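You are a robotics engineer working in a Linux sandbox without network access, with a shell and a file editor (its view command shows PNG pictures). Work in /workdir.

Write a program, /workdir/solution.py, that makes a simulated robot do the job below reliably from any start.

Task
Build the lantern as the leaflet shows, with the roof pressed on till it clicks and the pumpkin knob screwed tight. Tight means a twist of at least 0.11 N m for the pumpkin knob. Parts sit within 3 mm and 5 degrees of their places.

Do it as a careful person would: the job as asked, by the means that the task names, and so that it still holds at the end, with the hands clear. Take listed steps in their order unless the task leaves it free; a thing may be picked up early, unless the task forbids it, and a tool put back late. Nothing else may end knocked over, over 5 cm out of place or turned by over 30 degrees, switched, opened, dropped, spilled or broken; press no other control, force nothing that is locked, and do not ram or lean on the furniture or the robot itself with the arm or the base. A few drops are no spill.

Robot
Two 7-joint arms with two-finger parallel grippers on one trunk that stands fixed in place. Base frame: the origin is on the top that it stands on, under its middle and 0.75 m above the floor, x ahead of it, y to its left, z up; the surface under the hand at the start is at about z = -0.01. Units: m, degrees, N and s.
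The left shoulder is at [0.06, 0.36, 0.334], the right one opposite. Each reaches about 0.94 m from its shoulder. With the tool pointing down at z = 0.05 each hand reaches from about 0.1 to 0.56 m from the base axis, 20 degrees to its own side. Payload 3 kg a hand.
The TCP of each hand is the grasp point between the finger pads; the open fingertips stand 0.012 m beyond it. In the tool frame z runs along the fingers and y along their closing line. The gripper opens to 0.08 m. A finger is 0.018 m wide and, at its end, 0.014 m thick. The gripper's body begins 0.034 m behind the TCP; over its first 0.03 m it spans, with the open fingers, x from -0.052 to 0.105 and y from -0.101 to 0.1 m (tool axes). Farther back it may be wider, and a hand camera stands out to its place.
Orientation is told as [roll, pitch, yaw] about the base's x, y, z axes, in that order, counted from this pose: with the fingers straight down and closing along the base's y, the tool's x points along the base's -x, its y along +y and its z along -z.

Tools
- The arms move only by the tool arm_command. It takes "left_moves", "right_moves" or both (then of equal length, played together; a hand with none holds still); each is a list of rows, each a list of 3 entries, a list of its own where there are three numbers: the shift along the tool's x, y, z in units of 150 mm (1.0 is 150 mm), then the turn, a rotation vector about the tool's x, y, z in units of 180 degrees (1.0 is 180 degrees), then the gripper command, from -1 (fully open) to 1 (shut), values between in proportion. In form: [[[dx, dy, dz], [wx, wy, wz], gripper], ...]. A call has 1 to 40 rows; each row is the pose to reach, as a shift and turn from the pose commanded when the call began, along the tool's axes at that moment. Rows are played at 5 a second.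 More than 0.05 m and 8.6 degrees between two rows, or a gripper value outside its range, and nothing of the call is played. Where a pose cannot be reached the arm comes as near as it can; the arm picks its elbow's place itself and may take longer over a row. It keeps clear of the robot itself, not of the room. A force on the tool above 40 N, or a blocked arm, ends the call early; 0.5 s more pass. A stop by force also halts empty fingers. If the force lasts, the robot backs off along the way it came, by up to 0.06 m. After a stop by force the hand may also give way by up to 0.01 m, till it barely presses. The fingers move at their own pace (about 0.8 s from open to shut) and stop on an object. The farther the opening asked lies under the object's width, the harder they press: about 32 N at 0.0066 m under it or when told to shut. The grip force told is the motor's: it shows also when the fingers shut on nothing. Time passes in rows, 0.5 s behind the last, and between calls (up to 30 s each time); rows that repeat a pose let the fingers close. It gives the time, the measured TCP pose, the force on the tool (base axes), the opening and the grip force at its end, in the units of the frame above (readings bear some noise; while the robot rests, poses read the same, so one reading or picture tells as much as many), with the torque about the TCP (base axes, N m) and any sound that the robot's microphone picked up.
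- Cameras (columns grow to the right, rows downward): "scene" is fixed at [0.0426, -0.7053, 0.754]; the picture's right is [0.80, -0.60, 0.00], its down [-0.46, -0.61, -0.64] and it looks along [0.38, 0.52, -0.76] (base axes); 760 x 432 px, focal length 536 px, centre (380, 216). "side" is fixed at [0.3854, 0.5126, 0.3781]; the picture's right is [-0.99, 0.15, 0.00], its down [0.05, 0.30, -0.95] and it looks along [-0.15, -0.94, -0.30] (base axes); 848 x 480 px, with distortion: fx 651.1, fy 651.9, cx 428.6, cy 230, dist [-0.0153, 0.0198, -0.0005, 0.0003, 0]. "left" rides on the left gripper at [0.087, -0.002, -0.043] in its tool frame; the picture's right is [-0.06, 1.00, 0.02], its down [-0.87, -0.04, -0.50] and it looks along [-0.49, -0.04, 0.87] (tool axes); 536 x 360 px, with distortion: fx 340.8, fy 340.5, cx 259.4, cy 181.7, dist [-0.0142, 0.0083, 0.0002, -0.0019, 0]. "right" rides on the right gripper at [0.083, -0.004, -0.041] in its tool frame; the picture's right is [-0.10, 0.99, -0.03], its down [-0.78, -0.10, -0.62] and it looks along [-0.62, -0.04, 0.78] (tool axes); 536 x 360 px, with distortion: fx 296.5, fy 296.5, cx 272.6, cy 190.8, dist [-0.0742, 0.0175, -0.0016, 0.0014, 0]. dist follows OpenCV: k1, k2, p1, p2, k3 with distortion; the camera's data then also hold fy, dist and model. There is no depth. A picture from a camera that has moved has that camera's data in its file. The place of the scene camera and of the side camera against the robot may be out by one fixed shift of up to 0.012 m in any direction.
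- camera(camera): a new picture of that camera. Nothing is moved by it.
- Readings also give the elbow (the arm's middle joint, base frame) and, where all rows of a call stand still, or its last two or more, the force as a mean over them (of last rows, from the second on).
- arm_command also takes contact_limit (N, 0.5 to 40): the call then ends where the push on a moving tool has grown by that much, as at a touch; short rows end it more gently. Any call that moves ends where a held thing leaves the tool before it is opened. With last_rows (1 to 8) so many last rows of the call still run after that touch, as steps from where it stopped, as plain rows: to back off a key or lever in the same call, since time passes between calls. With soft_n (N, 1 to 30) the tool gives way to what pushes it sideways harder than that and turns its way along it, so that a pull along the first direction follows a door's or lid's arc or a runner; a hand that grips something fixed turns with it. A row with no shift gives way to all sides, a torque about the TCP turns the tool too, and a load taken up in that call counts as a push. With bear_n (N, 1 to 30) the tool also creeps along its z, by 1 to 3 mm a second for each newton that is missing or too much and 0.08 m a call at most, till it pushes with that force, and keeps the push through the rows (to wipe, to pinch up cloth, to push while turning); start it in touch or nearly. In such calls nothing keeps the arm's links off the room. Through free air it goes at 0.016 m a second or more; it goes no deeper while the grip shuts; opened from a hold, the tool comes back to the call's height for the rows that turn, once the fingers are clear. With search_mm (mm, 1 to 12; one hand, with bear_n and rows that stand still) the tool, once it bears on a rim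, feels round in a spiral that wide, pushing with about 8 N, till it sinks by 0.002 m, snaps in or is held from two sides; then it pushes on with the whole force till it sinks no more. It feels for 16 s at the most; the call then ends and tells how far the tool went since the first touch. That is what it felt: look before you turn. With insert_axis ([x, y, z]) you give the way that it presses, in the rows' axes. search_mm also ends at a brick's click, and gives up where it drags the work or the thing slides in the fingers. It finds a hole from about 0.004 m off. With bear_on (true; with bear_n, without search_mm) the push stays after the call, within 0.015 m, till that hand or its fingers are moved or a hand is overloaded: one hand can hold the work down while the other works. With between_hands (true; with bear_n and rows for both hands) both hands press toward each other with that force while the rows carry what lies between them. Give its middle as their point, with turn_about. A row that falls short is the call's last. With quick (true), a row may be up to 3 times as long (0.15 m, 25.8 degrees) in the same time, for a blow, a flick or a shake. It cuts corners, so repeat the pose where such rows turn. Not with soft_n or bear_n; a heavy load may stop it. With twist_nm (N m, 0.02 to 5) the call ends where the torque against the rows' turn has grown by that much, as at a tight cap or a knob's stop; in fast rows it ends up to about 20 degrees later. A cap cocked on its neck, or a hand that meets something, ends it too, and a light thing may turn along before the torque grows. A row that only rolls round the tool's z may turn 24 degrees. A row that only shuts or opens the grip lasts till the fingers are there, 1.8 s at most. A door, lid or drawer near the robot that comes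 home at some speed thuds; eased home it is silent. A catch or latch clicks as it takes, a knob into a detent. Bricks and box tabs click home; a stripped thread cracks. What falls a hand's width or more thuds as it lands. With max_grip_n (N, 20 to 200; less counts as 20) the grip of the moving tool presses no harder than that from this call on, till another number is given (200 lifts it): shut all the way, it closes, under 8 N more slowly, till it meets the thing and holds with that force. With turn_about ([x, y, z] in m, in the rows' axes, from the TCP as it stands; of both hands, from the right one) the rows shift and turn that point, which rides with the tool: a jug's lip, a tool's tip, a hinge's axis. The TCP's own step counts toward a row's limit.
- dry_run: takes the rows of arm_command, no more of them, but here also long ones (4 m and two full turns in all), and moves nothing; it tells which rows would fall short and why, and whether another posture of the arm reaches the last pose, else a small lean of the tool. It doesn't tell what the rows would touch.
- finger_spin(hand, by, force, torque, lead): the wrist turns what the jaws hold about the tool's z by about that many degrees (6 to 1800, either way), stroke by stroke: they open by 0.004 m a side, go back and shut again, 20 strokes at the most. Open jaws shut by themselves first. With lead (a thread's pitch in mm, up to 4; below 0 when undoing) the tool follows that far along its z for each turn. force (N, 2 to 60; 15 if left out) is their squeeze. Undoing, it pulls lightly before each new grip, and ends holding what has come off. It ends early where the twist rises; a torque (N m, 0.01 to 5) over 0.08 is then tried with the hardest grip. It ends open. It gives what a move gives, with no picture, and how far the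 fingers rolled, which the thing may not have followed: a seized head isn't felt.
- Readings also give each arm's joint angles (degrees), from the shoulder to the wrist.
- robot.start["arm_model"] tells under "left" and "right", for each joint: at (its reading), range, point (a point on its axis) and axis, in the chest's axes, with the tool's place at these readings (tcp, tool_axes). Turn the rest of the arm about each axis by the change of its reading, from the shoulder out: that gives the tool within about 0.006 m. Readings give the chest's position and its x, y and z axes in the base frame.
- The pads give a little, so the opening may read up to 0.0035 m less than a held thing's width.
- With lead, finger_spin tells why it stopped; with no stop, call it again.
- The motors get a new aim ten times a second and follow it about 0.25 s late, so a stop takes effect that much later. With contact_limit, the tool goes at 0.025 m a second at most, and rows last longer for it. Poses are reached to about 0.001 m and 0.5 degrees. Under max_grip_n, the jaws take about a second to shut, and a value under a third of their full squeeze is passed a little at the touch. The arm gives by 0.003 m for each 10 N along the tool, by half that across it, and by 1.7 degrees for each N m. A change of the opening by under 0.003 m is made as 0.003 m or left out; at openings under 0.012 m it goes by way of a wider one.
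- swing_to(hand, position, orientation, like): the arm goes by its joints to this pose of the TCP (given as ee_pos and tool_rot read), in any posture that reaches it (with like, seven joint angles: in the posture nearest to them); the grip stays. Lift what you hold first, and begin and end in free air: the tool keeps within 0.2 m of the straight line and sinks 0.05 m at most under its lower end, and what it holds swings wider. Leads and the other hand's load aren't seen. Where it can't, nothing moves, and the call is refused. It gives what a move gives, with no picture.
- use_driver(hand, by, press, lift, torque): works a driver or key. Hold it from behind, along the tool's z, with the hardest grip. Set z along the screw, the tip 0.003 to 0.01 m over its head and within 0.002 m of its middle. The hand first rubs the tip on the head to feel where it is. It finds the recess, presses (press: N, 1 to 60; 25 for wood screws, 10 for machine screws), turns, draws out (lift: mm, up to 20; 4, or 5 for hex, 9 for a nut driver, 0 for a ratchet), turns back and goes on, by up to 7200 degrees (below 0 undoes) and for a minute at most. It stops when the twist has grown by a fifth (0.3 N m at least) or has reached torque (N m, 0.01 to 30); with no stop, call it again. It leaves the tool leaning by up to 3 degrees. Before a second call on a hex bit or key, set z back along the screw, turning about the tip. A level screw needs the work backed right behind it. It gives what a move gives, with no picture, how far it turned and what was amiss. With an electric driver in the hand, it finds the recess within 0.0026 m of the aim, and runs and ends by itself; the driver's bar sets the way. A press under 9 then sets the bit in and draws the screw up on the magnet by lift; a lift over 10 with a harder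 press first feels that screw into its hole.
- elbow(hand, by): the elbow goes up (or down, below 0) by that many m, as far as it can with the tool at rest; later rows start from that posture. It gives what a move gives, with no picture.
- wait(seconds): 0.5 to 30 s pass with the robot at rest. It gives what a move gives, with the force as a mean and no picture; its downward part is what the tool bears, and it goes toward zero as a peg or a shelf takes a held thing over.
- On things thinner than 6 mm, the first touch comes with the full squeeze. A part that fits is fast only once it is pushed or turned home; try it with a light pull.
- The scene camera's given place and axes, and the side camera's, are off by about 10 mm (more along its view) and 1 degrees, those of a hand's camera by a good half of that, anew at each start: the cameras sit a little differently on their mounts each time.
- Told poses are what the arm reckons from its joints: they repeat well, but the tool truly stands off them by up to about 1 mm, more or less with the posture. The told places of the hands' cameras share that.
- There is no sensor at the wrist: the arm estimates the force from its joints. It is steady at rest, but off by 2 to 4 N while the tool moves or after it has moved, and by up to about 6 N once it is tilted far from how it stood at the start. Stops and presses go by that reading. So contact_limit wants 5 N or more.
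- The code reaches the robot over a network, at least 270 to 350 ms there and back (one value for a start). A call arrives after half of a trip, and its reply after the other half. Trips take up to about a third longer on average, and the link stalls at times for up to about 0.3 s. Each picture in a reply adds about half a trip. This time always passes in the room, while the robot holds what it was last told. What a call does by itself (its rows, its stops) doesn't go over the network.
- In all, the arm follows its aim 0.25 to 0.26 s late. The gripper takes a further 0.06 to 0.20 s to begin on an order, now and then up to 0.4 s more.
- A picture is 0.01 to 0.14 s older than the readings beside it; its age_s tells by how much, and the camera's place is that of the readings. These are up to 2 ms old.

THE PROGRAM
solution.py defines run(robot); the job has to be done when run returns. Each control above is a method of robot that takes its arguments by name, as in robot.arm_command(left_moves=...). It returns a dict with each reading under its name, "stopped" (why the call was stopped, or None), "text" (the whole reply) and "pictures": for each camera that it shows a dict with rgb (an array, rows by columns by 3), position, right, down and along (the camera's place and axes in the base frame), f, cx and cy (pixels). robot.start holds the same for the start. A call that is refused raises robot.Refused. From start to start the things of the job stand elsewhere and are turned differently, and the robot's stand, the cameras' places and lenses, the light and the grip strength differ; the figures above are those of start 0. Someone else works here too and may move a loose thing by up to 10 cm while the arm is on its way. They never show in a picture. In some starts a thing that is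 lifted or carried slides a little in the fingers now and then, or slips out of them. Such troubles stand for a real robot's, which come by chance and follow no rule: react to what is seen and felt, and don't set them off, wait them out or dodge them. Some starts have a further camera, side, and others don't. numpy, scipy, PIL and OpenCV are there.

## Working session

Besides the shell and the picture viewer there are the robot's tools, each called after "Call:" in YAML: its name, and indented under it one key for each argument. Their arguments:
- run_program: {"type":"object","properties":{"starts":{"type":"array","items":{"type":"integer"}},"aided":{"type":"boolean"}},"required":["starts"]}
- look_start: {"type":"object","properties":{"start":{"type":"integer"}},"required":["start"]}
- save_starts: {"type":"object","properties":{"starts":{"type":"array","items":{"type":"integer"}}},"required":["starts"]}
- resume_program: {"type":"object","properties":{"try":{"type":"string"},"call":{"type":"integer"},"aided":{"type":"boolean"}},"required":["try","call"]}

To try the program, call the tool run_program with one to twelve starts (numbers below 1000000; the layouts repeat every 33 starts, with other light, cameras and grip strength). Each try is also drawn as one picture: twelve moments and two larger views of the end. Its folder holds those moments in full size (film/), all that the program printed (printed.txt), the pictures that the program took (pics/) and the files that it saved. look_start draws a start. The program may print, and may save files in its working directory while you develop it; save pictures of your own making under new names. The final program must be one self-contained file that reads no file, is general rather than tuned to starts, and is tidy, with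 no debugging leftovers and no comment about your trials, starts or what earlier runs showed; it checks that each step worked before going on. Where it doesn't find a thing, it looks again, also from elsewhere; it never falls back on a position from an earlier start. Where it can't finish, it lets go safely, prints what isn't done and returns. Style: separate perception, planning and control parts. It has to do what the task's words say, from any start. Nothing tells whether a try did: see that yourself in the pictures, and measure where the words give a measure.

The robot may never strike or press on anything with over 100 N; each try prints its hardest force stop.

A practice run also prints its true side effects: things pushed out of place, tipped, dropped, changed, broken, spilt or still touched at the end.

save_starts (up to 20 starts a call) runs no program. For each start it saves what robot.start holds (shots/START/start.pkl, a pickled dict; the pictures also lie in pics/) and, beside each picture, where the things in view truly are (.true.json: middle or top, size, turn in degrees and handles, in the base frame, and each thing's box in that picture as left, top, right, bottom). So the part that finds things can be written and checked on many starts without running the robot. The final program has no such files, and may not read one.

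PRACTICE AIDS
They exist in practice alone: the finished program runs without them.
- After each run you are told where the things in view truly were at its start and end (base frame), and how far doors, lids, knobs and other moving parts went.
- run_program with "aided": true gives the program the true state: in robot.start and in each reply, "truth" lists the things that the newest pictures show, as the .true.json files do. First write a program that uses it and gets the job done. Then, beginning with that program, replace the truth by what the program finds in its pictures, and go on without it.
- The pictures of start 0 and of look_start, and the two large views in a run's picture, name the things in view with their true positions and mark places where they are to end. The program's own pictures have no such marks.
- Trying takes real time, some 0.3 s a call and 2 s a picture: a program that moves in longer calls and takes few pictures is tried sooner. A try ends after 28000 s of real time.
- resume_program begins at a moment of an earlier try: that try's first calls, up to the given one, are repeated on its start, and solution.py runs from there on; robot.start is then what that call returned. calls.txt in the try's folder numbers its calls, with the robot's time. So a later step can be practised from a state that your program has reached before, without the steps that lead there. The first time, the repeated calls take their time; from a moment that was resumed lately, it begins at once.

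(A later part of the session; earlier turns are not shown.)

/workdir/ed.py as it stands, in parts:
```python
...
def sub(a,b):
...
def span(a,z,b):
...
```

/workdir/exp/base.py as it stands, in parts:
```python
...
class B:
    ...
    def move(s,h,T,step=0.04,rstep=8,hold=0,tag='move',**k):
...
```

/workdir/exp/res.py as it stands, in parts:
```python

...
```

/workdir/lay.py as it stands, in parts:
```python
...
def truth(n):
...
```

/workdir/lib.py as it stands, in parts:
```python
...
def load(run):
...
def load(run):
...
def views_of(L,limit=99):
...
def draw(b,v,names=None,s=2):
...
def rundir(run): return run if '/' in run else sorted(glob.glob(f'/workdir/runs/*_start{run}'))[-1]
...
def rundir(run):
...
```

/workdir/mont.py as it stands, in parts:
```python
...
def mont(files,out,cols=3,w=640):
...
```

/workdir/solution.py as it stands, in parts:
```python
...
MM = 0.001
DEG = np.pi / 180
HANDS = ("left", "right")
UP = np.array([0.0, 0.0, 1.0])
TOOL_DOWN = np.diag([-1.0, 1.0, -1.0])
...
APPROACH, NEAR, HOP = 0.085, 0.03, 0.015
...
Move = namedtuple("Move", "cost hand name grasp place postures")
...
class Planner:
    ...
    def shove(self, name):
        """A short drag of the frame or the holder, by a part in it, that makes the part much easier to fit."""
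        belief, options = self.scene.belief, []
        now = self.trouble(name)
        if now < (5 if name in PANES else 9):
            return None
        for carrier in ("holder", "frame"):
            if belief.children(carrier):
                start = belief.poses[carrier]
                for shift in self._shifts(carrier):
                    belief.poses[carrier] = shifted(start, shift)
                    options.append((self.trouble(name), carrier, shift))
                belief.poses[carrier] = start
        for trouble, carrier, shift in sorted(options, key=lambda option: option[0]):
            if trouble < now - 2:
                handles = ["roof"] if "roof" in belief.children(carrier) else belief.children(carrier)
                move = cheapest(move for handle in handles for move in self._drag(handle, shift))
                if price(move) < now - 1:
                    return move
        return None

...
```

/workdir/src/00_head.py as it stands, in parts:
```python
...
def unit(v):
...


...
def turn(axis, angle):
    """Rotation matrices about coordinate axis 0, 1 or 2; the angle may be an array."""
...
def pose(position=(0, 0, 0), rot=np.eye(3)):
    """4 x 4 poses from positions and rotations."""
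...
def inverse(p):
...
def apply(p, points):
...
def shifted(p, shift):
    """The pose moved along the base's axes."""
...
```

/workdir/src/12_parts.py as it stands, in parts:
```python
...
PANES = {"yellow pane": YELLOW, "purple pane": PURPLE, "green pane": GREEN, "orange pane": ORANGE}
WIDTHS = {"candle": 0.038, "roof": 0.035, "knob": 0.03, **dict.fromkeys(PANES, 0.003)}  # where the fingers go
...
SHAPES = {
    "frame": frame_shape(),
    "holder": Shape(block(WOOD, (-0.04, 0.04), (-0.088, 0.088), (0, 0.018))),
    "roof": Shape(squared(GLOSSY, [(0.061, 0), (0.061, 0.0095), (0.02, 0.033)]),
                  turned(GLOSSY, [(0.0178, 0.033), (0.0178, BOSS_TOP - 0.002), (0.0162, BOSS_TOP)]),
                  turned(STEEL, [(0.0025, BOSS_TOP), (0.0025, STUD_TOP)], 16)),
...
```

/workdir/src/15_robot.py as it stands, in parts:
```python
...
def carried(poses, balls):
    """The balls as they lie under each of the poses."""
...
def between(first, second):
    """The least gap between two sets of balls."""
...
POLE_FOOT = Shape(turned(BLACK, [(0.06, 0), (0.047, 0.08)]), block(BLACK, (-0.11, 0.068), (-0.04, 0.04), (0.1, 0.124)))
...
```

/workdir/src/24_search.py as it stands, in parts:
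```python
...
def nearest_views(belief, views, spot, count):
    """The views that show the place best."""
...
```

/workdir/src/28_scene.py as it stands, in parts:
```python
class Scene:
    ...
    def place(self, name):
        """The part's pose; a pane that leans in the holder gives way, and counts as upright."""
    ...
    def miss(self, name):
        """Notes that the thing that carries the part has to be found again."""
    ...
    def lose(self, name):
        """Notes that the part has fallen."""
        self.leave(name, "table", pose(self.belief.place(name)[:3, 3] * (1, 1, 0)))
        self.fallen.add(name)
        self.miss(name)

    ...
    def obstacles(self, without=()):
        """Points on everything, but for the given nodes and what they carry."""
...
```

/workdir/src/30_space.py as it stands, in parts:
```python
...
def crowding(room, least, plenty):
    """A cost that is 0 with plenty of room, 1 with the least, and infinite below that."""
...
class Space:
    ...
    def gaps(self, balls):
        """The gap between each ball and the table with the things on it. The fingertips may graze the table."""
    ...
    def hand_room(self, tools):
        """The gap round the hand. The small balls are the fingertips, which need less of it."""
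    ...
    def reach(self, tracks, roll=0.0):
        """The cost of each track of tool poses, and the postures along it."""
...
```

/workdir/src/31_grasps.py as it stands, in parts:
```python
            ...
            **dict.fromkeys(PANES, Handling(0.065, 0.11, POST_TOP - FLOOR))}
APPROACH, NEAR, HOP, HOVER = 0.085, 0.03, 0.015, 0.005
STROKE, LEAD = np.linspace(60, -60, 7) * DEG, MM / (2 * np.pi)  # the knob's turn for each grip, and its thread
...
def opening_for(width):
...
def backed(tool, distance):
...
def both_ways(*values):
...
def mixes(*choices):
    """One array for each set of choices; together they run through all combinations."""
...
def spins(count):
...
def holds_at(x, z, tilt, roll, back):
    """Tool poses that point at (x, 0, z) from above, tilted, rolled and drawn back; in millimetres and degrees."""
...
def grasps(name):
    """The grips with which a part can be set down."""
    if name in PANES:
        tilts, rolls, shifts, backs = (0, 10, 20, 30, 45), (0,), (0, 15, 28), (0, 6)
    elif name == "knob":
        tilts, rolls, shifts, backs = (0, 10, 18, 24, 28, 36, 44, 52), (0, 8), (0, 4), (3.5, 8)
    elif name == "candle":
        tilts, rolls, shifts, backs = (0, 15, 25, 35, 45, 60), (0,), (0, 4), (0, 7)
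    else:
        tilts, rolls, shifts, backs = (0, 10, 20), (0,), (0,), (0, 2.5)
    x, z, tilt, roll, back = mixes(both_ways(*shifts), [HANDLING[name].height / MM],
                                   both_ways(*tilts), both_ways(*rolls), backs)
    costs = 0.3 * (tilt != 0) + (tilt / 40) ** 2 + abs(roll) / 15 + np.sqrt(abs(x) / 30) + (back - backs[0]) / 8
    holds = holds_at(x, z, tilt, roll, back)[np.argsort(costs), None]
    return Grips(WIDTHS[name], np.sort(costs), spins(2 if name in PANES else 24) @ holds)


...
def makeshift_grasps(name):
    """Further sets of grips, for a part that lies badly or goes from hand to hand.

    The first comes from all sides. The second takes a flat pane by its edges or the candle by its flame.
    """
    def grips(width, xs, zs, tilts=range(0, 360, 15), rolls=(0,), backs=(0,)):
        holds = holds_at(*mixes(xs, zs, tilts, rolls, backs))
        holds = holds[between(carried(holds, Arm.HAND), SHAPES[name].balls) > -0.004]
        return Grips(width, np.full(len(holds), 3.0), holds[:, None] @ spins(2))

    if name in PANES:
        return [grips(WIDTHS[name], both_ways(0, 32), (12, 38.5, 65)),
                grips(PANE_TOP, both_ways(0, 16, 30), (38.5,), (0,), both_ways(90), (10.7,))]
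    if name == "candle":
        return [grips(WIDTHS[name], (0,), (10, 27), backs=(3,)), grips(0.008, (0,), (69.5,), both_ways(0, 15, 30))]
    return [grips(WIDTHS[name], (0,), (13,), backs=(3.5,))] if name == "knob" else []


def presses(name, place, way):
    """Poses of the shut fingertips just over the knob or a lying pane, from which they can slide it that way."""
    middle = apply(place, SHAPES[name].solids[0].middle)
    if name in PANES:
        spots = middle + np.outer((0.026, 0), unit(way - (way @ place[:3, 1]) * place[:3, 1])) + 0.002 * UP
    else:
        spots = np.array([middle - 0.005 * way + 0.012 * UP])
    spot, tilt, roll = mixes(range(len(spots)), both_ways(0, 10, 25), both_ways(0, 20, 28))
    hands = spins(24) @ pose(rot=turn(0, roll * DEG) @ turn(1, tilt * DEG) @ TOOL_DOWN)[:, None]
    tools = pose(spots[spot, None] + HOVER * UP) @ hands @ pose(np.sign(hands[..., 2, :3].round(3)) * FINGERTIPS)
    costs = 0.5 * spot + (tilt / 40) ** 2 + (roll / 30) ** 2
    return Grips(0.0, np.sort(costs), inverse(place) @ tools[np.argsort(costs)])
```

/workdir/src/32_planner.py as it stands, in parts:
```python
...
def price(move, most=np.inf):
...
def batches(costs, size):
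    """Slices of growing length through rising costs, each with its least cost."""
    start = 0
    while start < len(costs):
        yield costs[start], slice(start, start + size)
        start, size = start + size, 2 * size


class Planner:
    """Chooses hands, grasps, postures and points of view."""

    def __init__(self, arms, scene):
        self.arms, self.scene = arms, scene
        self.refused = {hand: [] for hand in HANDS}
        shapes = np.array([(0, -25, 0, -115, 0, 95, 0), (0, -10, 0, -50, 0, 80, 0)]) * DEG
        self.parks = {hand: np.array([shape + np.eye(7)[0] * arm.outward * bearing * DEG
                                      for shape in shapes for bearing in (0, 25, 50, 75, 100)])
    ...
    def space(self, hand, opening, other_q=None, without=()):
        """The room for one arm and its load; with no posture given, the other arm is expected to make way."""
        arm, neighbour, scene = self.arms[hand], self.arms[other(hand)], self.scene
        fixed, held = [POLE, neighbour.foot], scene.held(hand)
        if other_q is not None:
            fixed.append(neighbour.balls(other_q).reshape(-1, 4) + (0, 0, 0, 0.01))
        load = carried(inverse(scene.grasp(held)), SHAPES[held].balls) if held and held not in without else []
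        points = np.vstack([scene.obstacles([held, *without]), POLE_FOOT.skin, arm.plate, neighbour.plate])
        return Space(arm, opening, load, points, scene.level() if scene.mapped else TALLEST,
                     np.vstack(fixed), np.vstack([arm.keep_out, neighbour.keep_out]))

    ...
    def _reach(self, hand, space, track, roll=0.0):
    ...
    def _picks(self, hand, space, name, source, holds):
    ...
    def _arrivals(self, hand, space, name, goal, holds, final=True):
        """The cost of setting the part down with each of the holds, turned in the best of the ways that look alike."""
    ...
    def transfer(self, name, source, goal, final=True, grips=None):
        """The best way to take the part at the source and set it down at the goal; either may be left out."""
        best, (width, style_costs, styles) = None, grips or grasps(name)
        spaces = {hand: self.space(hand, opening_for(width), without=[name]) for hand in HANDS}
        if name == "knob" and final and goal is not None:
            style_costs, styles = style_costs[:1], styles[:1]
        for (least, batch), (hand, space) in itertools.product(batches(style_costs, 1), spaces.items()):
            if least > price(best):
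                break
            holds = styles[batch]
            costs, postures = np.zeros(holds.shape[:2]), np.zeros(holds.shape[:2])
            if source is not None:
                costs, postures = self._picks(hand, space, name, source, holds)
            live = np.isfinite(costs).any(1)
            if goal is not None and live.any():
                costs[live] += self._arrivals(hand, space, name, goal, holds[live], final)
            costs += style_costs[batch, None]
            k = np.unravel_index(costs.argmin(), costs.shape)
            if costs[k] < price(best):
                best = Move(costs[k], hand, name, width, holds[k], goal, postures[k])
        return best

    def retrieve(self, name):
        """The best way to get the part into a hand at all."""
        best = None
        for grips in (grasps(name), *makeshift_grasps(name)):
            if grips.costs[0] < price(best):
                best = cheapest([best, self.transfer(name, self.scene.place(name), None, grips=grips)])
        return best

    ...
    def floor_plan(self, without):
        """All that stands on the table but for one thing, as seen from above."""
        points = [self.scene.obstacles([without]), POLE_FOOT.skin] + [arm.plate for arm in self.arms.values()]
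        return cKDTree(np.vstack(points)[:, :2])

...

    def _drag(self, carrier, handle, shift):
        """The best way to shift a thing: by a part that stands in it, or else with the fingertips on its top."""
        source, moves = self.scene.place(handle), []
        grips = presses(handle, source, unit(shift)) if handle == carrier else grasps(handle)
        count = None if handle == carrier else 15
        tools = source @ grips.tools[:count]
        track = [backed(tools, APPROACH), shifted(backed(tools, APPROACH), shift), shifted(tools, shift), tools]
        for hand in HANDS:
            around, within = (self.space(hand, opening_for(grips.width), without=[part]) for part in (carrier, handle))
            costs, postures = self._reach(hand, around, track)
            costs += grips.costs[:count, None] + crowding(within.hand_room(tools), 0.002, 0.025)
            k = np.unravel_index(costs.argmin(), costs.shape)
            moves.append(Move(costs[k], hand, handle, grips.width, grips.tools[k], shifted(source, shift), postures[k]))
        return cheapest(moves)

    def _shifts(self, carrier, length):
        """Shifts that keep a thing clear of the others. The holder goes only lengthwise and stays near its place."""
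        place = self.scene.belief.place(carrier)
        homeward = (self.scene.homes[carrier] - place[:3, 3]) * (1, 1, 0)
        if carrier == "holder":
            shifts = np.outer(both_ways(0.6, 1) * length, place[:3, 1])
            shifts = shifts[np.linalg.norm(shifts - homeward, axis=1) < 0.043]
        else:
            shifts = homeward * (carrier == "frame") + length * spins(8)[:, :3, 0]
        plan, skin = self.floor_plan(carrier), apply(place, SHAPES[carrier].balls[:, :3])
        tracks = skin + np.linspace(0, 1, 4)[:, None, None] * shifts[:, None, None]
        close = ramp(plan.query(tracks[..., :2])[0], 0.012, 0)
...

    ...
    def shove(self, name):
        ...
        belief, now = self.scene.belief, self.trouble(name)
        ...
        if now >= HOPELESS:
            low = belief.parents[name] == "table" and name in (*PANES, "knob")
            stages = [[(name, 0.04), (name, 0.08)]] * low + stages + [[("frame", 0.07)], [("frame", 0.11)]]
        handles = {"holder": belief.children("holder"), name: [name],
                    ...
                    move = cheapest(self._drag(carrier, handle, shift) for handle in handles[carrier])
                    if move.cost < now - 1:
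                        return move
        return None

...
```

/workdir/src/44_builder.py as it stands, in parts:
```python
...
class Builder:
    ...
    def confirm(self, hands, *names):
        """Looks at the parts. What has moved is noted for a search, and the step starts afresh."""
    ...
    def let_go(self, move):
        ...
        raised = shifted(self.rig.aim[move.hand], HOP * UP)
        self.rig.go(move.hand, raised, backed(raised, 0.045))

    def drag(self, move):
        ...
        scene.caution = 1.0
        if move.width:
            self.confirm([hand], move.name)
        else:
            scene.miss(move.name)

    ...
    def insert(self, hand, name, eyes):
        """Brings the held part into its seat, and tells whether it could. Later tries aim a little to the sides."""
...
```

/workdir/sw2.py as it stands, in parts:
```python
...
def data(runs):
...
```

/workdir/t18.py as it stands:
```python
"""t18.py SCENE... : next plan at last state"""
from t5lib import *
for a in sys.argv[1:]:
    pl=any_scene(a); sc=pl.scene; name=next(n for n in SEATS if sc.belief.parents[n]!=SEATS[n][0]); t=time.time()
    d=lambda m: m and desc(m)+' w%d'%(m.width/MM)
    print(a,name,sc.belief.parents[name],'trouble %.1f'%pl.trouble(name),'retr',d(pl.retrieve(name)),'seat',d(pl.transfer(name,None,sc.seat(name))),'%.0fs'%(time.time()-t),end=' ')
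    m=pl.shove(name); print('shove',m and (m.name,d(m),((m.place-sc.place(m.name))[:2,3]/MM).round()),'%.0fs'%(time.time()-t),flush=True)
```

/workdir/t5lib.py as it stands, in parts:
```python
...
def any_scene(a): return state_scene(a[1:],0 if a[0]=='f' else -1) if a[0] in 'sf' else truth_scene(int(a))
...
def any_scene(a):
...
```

View /workdir/v/a.png

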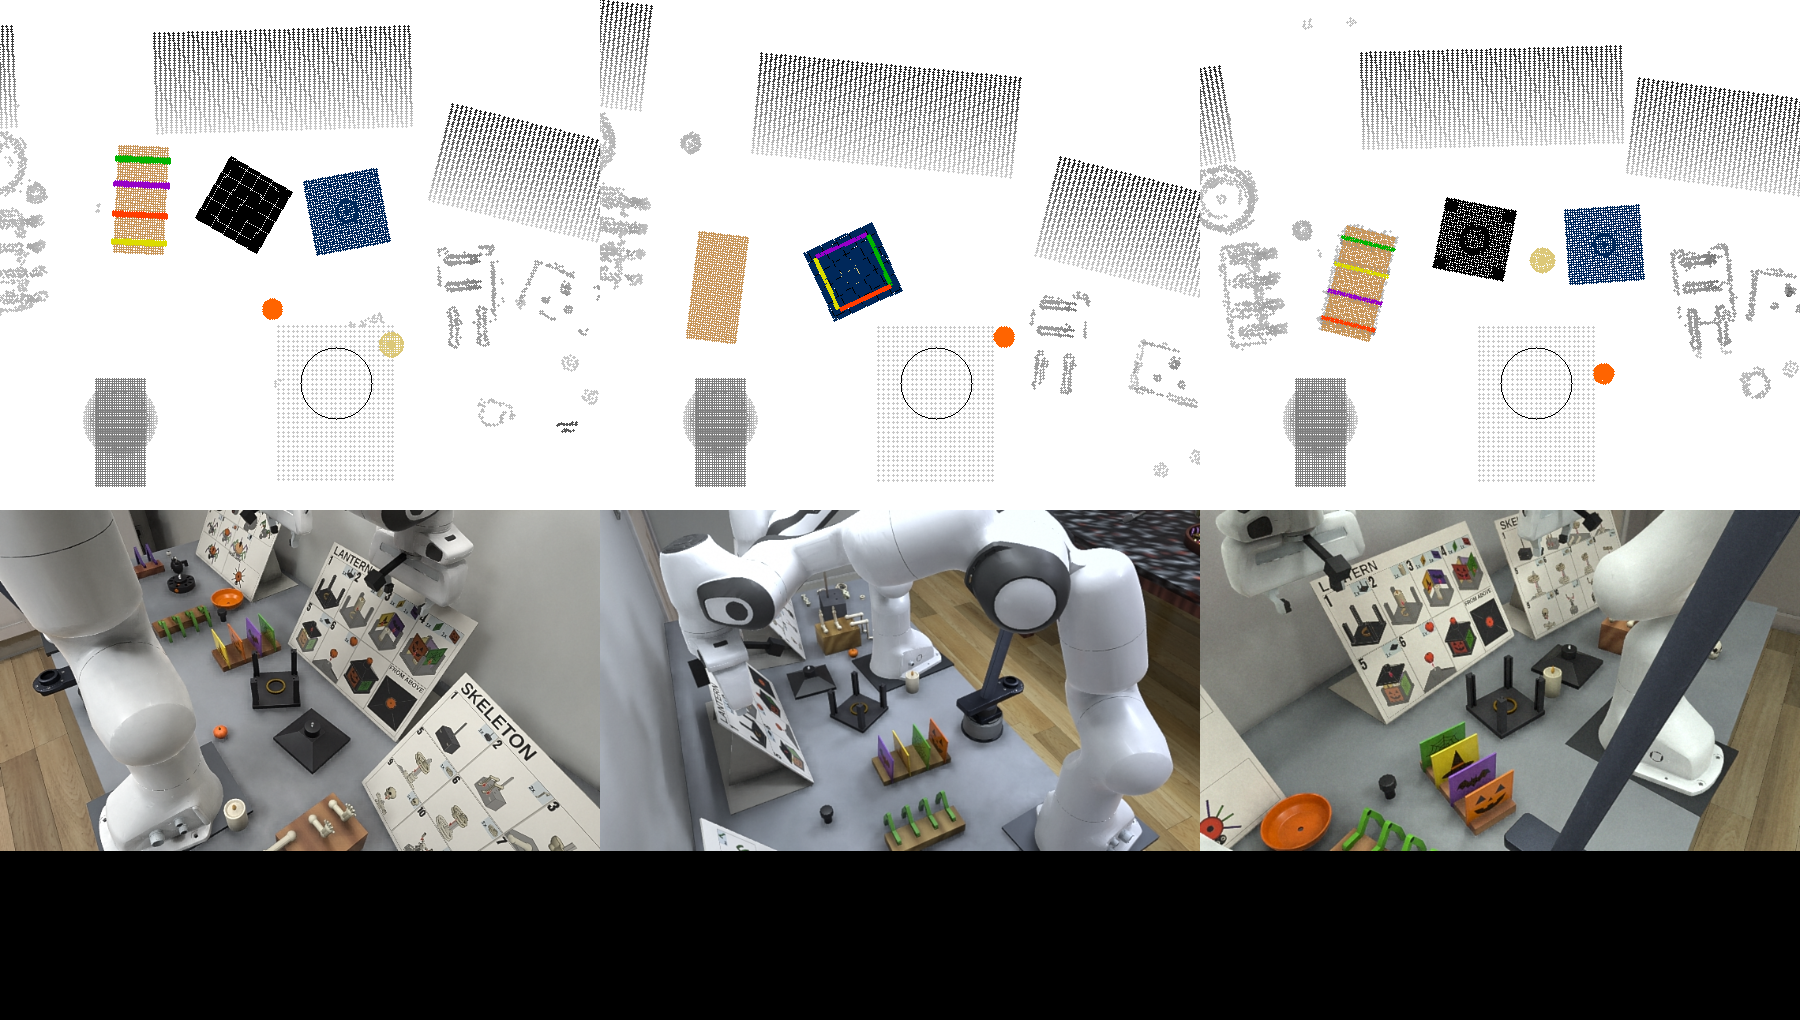

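```bash
cd /workdir && cat > /tmp/q.py <<'E'
import sys; sys.path.insert(0,'/workdir')
from t5lib import *
a=sys.argv[1]; pl=any_scene(a); sc=pl.scene
if a=='r10':
    P=sc.place('candle'); x,z,tilt,roll,back=mixes((0,),(69.5,),range(-60,61,10),range(-20,21,5),(0,)); T=P@spins(72)@holds_at(x,z,tilt,roll,back)[:,None]; name='candle'; op=.021
else:
    name='knob'; P=sc.place(name); tilt,roll=mixes(range(-60,61,10),range(-35,36,7)); hands=spins(72)@pose(rot=turn(0,roll*DEG)@turn(1,tilt*DEG)@TOOL_DOWN)[:,None]
    T=pose(P[:3,3]+(-.005,0,.03))@hands@pose(np.sign(hands[...,2,:3].round(3))*FINGERTIPS); op=0
for h in HANDS:
    sp=pl.space(h,op,without=[name]); r=np.array([sp.hand_room(t) for t in T]); I,J=np.nonzero(r>.004); t=T[I,J]
    c0=pl._reach(h,sp,[t])[0]; c1=pl._reach(h,sp,[backed(t,APPROACH),t])[0]; c2=pl._reach(h,sp,[shifted(t,(.04,0,0)),t])[0];  c3=pl._reach(h,sp,[shifted(t,(.08,0,0)),t])[0]; c4=pl._reach(h,sp,[backed(t,APPROACH),shifted(t,(.04,0.02,0)),t])[0]
    print(h,len(I),[np.isfinite(c).sum() for c in (c0,c1,c2,c3,c4)])
    for k in np.argsort(np.minimum(c1,50)+c0)[:7]: print('  t%d r%d y%d room %.0f'%(tilt[I[k]],roll[I[k]],J[k]*5,r[I[k],J[k]]/MM),t[k,:3,2].round(2),np.array([c[k] for c in (c0,c1,c2,c3,c4)]).round(1))
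E
N=20 ./par /tmp/q.py r10 r16
```

```text
left 49 [np.int64(0), np.int64(0), np.int64(0), np.int64(0), np.int64(0)]
  t40 r-20 y280 room 6 [-0.37  0.59 -0.72] [inf inf inf inf inf]
  t50 r-20 y290 room 5 [-0.47  0.64 -0.6 ] [inf inf inf inf inf]
  t50 r-20 y295 room 7 [-0.52  0.6  -0.6 ] [inf inf inf inf inf]
  t50 r-20 y300 room 8 [-0.57  0.55 -0.6 ] [inf inf inf inf inf]
  t50 r-20 y305 room 12 [-0.62  0.5  -0.6 ] [inf inf inf inf inf]
  t50 r-20 y310 room 7 [-0.66  0.45 -0.6 ] [inf inf inf inf inf]
  t50 r-15 y290 room 5 [-0.42  0.66 -0.62] [inf inf inf inf inf]
right 50 [np.int64(39), np.int64(36), np.int64(19), np.int64(15), np.int64(31)]
  t60 r-20 y325 room 6 [-0.81  0.36 -0.47] [1.9 1.9 1.9 inf 1.9]
  t50 r-20 y305 room 12 [-0.62  0.5  -0.6 ] [1.8 2.2 2.4 2.8 2.2]
  t60 r-20 y320 room 9 [-0.77  0.43 -0.47] [2.1 2.1 2.4 2.2 2.1]
  t60 r-15 y325 room 6 [-0.78  0.39 -0.48] [2.2 2.2 2.2 2.3 2.2]
  t50 r-20 y310 room 7 [-0.66  0.45 -0.6 ] [2.2 2.2 2.2 2.2 2.2]
  t50 r-15 y310 room 6 [-0.62  0.48 -0.62] [2.4 2.4 2.4 2.4 2.4]
  t60 r-15 y320 room 8 [-0.75  0.46 -0.48] [2.4 2.4 2.7 2.9 2.4]
left 21 [np.int64(1), np.int64(0), np.int64(0), np.int64(0), np.int64(1)]
  t-40 r35 y175 room 8 [-0.68 -0.38 -0.63] [3.9 inf inf inf 3.9]
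  t-40 r28 y160 room 8 [-0.73 -0.12 -0.68] [inf inf inf inf inf]
  t-40 r28 y170 room 8 [-0.7  -0.24 -0.68] [inf inf inf inf inf]
  t-40 r28 y165 room 8 [-0.71 -0.18 -0.68] [inf inf inf inf inf]
  t-40 r28 y175 room 7 [-0.67 -0.3  -0.68] [inf inf inf inf inf]
  t-40 r35 y160 room 8 [-0.75 -0.19 -0.63] [inf inf inf inf inf]
  t-40 r35 y165 room 8 [-0.73 -0.26 -0.63] [inf inf inf inf inf]
right 23 [np.int64(17), np.int64(5), np.int64(3), np.int64(1), np.int64(3)]
  t-40 r35 y160 room 8 [-0.75 -0.19 -0.63] [2.2 2.2 inf inf 2.7]
  t-40 r35 y155 room 5 [-0.77 -0.13 -0.63] [2.6 2.7 inf inf inf]
  t-40 r28 y155 room 4 [-0.73 -0.05 -0.68] [ 3.  3. inf inf inf]
  t-40 r35 y165 room 8 [-0.73 -0.26 -0.63] [3.2 3.2 inf 3.8 3.2]
  t-40 r28 y160 room 9 [-0.73 -0.12 -0.68] [3.1 3.3 inf inf 3.9]
  t-30 r28 y165 room 14 [-0.59 -0.26 -0.76] [2.8 inf 5.4 inf inf]
  t-30 r28 y160 room 16 [-0.61 -0.21 -0.76] [2.9 inf inf inf inf]
```

```bash
cd /workdir && cat > /tmp/q.py <<'E'
import sys; sys.path.insert(0,'/workdir')
from top import *
a=sys.argv[1]; pl=any_scene(a); sc=pl.scene; name='candle'; src=sc.place(name); rng=np.random.default_rng(0); ims=[]
print([(t['name'],t['centre'],t['size'],t['yaw']) for t in truth(10) if t['centre'][1]<-.45 and t['centre'][1]>-.66 and 'leaflet' not in t['name']][:4])
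def tools(P): return pose(src[:3,3],turn(2,P[:,0]*DEG))@holds_at(P[:,3],P[:,4],P[:,1],P[:,2],P[:,5])
for op,ro,z,bk in ((.051,0,50,8),(.045,0,50,8),(.056,20,50,8),(.018,0,69,0)):
  for sgn in (1,-1):
    sp=pl.space('right',op,without=[name]); lo=np.array([-180,min(0,75*sgn),-ro,-5*(z<60),z,0]); hi=np.array([180,max(0,75*sgn),ro,5*(z<60),z,bk]); P=rng.uniform(lo,hi,(4000,6))
    for it in range(6):
        r=np.concatenate([sp.hand_room(T) for T in np.array_split(tools(P),10)]); o=np.argsort(-r)[:40]; B=P[o]; P=np.vstack([B,(B.repeat(25,0)+rng.normal(0,1,(1000,6))*(8,6,4,2,0,2)*.75**it).clip(lo,hi)])
    T=tools(B[:20]); b=carried(T[0],sp.tool_balls); g=sp.gaps(b); k=g.argmin()
    print(op,ro,(r[o[0]]/MM).round(1),B[0].round(),[float(pl.space(h,op,without=[name]).reach(T[:,None])[0].min().round(1)) for h in HANDS],'gap %.0f'%(g[k]/MM),sp.tool_balls[k],sp.tree.data[sp.tree.query(b[k,:3])[1]],'foot %.0f guard %.0f'%(between(b,sp.arm.foot)/MM,between(carried(T[0],sp.guard),sp.keep_out)/MM))
E
N=20 W=700 ./par /tmp/q.py r10; python3 - <<'E'
import sys; sys.path.insert(0,'/workdir')
from lib import *
L=load(rundir('10')); rig,sc,V,T=views_of(L,30); v=nearest_views(sc.belief,V,np.array([.14,-.5,0]),4)
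mont([draw(sc.belief,x) for x in v],'v/a.png',2,800)
E
```

```text
[('battery candle', [0.125, -0.452, 0.028], [0.038, 0.038, 0.071], -62.0)]
0.051 0 3.1 [-60.  48.   0.  -3.  50.   8.] [inf, inf] gap 3 [ 0.     0.    -0.105  0.047] [ 0.1793 -0.5465  0.0757] foot 6 guard 2
0.051 0 4.1 [154. -23.   0.  -5.  50.   8.] [inf, 4.0] gap 4 [ 0.0977 -0.0022 -0.0528  0.023 ] [ 0.2334 -0.5301  0.06  ] foot 24 guard 2
0.045 0 3.0 [-60.  48.   0.  -2.  50.   8.] [inf, inf] gap 3 [ 0.     0.    -0.105  0.047] [ 0.1793 -0.5465  0.0757] foot 6 guard 2
0.045 0 4.4 [154. -23.   0.  -5.  50.   8.] [inf, 3.9] gap 4 [ 0.008  0.09  -0.046  0.013] [ 0.1243 -0.5543  0.0757] foot 23 guard 2
0.056 20 13.7 [-44.  50. -20.   5.  50.   7.] [inf, 1.2] gap 14 [ 0.     0.    -0.105  0.047] [ 0.2159 -0.5464  0.0757] foot 16 guard 7
0.056 20 7.2 [158. -40.  20.  -5.  50.   8.] [inf, inf] gap 7 [ 0.0977 -0.0022 -0.0528  0.023 ] [ 0.2334 -0.5301  0.0332] foot 25 guard 4
0.018 0 9.2 [-53.  51.   0.   0.  69.   0.] [inf, inf] gap 9 [ 0.    -0.052 -0.078  0.031] [ 0.1274 -0.5502  0.0757] foot 9 guard 7
0.018 0 4.6 [134. -50.   0.   0.  69.   0.] [inf, 2.7] gap 5 [ 0.0977 -0.0022 -0.0528  0.023 ] [ 0.2252 -0.5314  0.0198] foot 29 guard 6
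```

View /workdir/v/a.png

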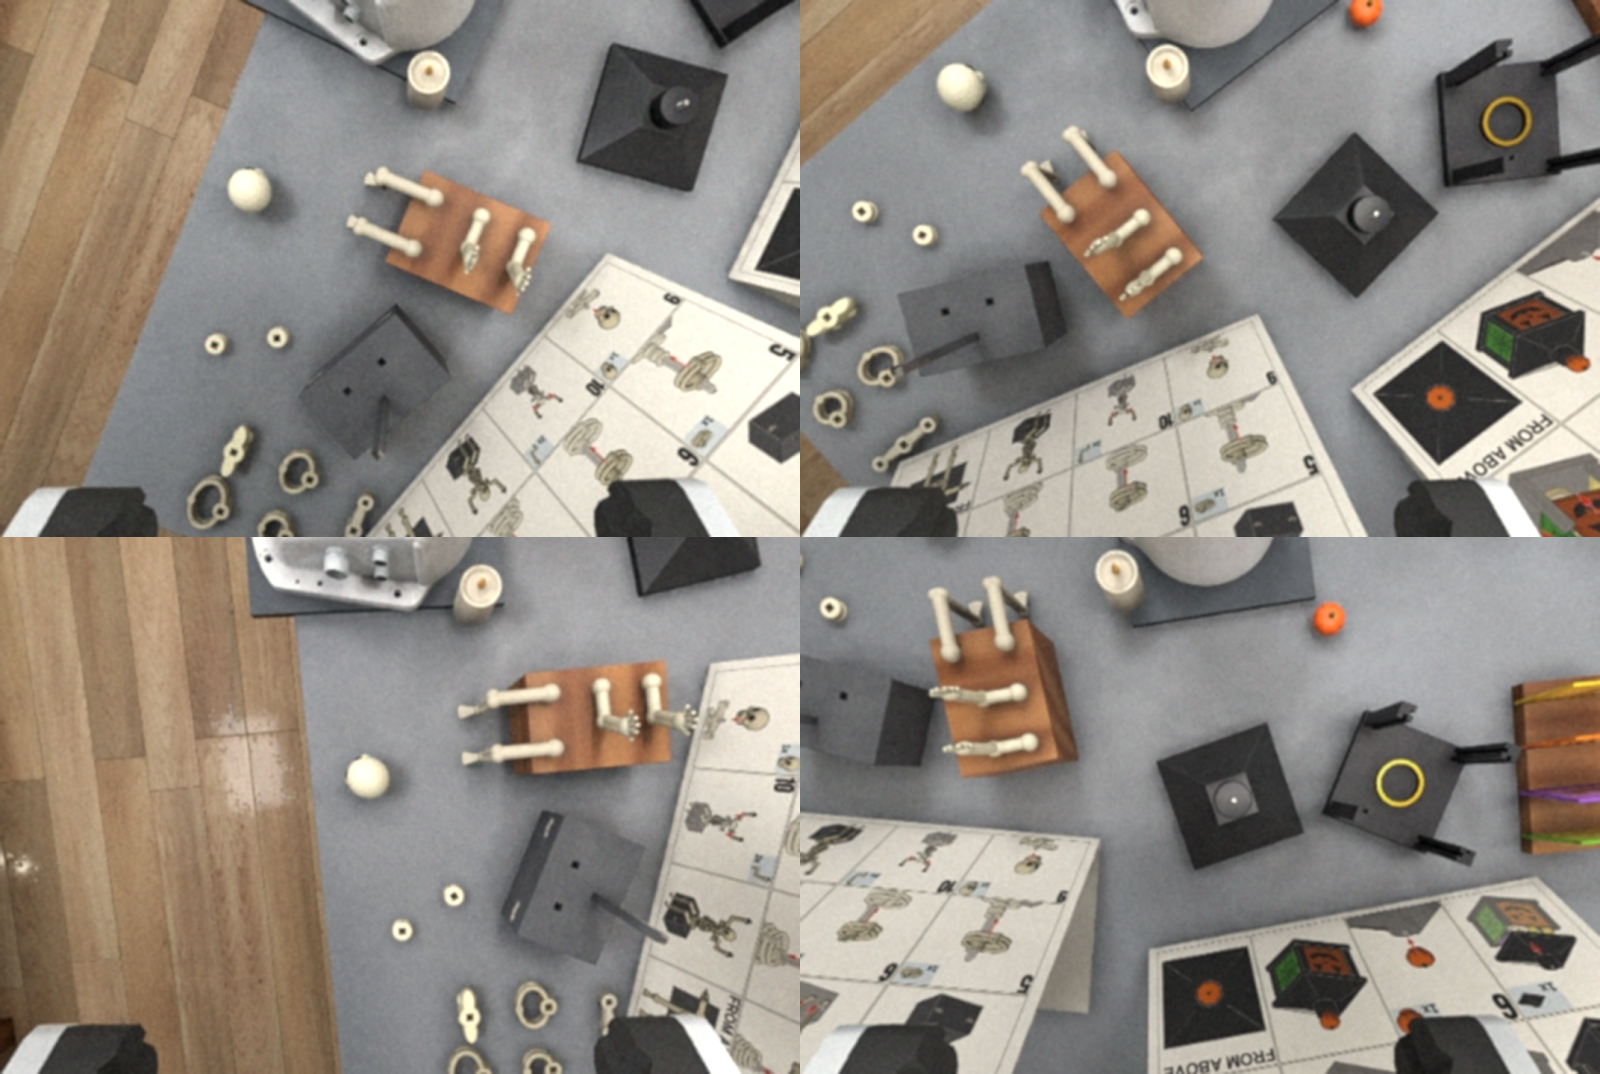

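```bash
cd /workdir && python3 - <<'E'
from ed import *
span('def presses(name, place, way):',None,'''def sliding_grips(name, place, way):
    """Slanted grips that are only good for sliding a part that way over the table.

    The candle is taken by its top. On the knob or a lying pane the shut fingertips are set, from just above.
    """
    if name == "candle":
        x, z, tilt, roll, back = mixes(both_ways(4), (49,), range(-60, 61, 10), both_ways(0, 10, 20), (6,))
        width, tools = 0.041, spins(72) @ holds_at(x, z, tilt, roll, back)[:, None]
    else:
        spot = 0.011 * UP - 0.007 * way
        if name in PANES:
            spot = 0.002 * UP + 0.026 * unit(way - (way @ place[:3, 1]) * place[:3, 1])
        tilt, roll = mixes(range(-50, 51, 10), both_ways(0, 14, 21, 28, 35))
        hands = spins(72) @ pose(rot=turn(0, roll * DEG) @ turn(1, tilt * DEG) @ TOOL_DOWN)[:, None]
        hover = pose(apply(place, SHAPES[name].solids[0].middle) + spot + HOVER * UP)
        width, tools = 0.0, inverse(place) @ hover @ hands @ pose(np.sign(hands[..., 2, :3].round(3)) * FINGERTIPS)
    costs = (tilt / 35) ** 2 + abs(roll) / 20
    return Grips(width, np.sort(costs), tools[np.argsort(costs)])


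''')
span('    The first comes from all sides.','    def grips(','''    The first set comes from all sides. A pane has a second, by its edges, for when it lies flat.
    """
''')
span('    if name == "candle":\n        return [grips(','def sliding_grips','''    return [] if name == "roof" else [grips(WIDTHS[name], (0,), (13,) if name == "knob" else (10, 27), backs=(3.5,))]


''')
span('''    start = 0
    while start < len(costs):''','class Planner','''    start, most = 0, 16 * size
    while start < len(costs):
        yield costs[start], slice(start, start + size)
        start, size = start + size, min(2 * size, most)


def best_move(name, grips, place, judge):
    """The cheapest move with one of the grips, or None. The judge gives costs and postures for a hand and holds."""
    best = None
    for (least, batch), hand in itertools.product(batches(grips.costs, 1), HANDS):
        if least > price(best):
            break
        costs, postures = judge(hand, grips.tools[batch])
        costs += grips.costs[batch, None]
        k = np.unravel_index(costs.argmin(), costs.shape)
        if costs[k] < price(best):
            best = Move(costs[k], hand, name, grips.width, grips.tools[batch][k], place, postures[k])
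    return best


''')
span('        best, (width, style_costs, styles) = None','    def retrieve','''        grips = grips or grasps(name)
        spaces = {hand: self.space(hand, opening_for(grips.width), without=[name]) for hand in HANDS}
        if name == "knob" and final and goal is not None:
            grips = Grips(grips.width, grips.costs[:1], grips.tools[:1])

        def judge(hand, holds):
            costs, postures = np.zeros(holds.shape[:2]), np.zeros(holds.shape[:2])
            if source is not None:
                costs, postures = self._picks(hand, spaces[hand], name, source, holds)
            live = np.isfinite(costs).any(1)
            if goal is not None and live.any():
                costs[live] += self._arrivals(hand, spaces[hand], name, goal, holds[live], final)
            return costs, postures

        return best_move(name, grips, goal, judge)

''')
span('    def _drag(self, carrier','    def _shifts(','''    def _drag(self, carrier, handle, shift):
        """The best way to shift a thing, by itself or by a part that stands in it."""
        source = self.scene.place(handle)
        grips = sliding_grips(handle, source, unit(shift)) if handle == carrier else grasps(handle)
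        spaces = {(hand, part): self.space(hand, opening_for(grips.width), without=[part])
                  for hand in HANDS for part in {carrier, handle}}

        def judge(hand, holds):
            tools = source @ holds
            track = [backed(tools, APPROACH), backed(shifted(tools, shift + HOP * UP), RETREAT),
                     shifted(tools, shift), shifted(tools, shift / 2), tools]
            costs, postures = self._reach(hand, spaces[hand, carrier], track)
            return costs + crowding(spaces[hand, handle].hand_room(tools), 0.002, 0.025), postures

        return best_move(handle, grips, shifted(source, shift), judge)

''')
sub('length * spins(8)[:, :3, 0]','length * spins(8 if carrier == "frame" else 16)[:, :3, 0]')
sub('APPROACH, NEAR, HOP, HOVER = 0.085, 0.03, 0.015, 0.005','APPROACH, RETREAT, NEAR, HOP, HOVER = 0.085, 0.045, 0.03, 0.015, 0.005')
sub('backed(raised, 0.045)','backed(raised, RETREAT)')
sub('''            low = belief.parents[name] == "table" and name in (*PANES, "knob")
            stages = [[(name, 0.04), (name, 0.08)]] * low +''','''            slides = belief.parents[name] == "table" and name != "roof"
            stages = [[(name, 0.04), (name, 0.06)], [(name, 0.1)]] * slides +''')
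sub('if move.cost < now - 1:','if price(move) < now - 1:')
sub('''        points = [self.scene.obstacles([without]), POLE_FOOT.skin] + [arm.plate for arm in self.arms.values()]
        return cKDTree(np.vstack(points)[:, :2])''','''        feet = [arm.shoulder + 0.08 * spins(48)[:, :3, 0] for arm in self.arms.values()]
        return cKDTree(np.vstack([self.scene.obstacles([without]), POLE_FOOT.skin, *feet])[:, :2])''')
sub('''        points = np.vstack([scene.obstacles([held, *without]), POLE_FOOT.skin, arm.plate, neighbour.plate])''','''        plates = [arm.plate, neighbour.plate] if scene.caution else []
        points = np.vstack([scene.obstacles([held, *without]), POLE_FOOT.skin, *plates])''')
sub('''        if move.width:
            self.confirm([hand], move.name)
        else:
            scene.miss(move.name)''','''        if carrier == move.name:
            scene.lose(carrier)
        else:
            self.confirm([hand], move.name)''')
sub('"""Notes that the part has fallen."""','"""Notes that the part may have fallen."""')
E
sed -i 's/sc=pl.scene; name=next(n for n in SEATS if sc.belief.parents\[n\]!=SEATS\[n\]\[0\])/sc=pl.scene; sc.caution=float(a[0]!="r"); name="knob" if a=="r20" else next(n for n in SEATS if sc.belief.parents[n]!=SEATS[n][0])/' t18.py;  N=3 ./par t18.py r10 r16 r20 s14
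```

```text
r10 candle table trouble 20.0 retr None seat L0.0 w38 1s shove None 44s
r16 knob table trouble 20.0 retr None seat L0.0 w30 3s shove ('knob', 'R6.9 t-32 r35 q-56 w0', array([55., 23.])) 47s
r20 knob table trouble 9.5 retr R4.3 t43 r8 q-31 w30 seat R2.6 w30 5s shove None 12s
s14 orange pane holder trouble 46.0 retr L0.0 w3 seat None 3s shove ('purple pane', 'L0.7 w3', array([  1., 111.])) 34s
```

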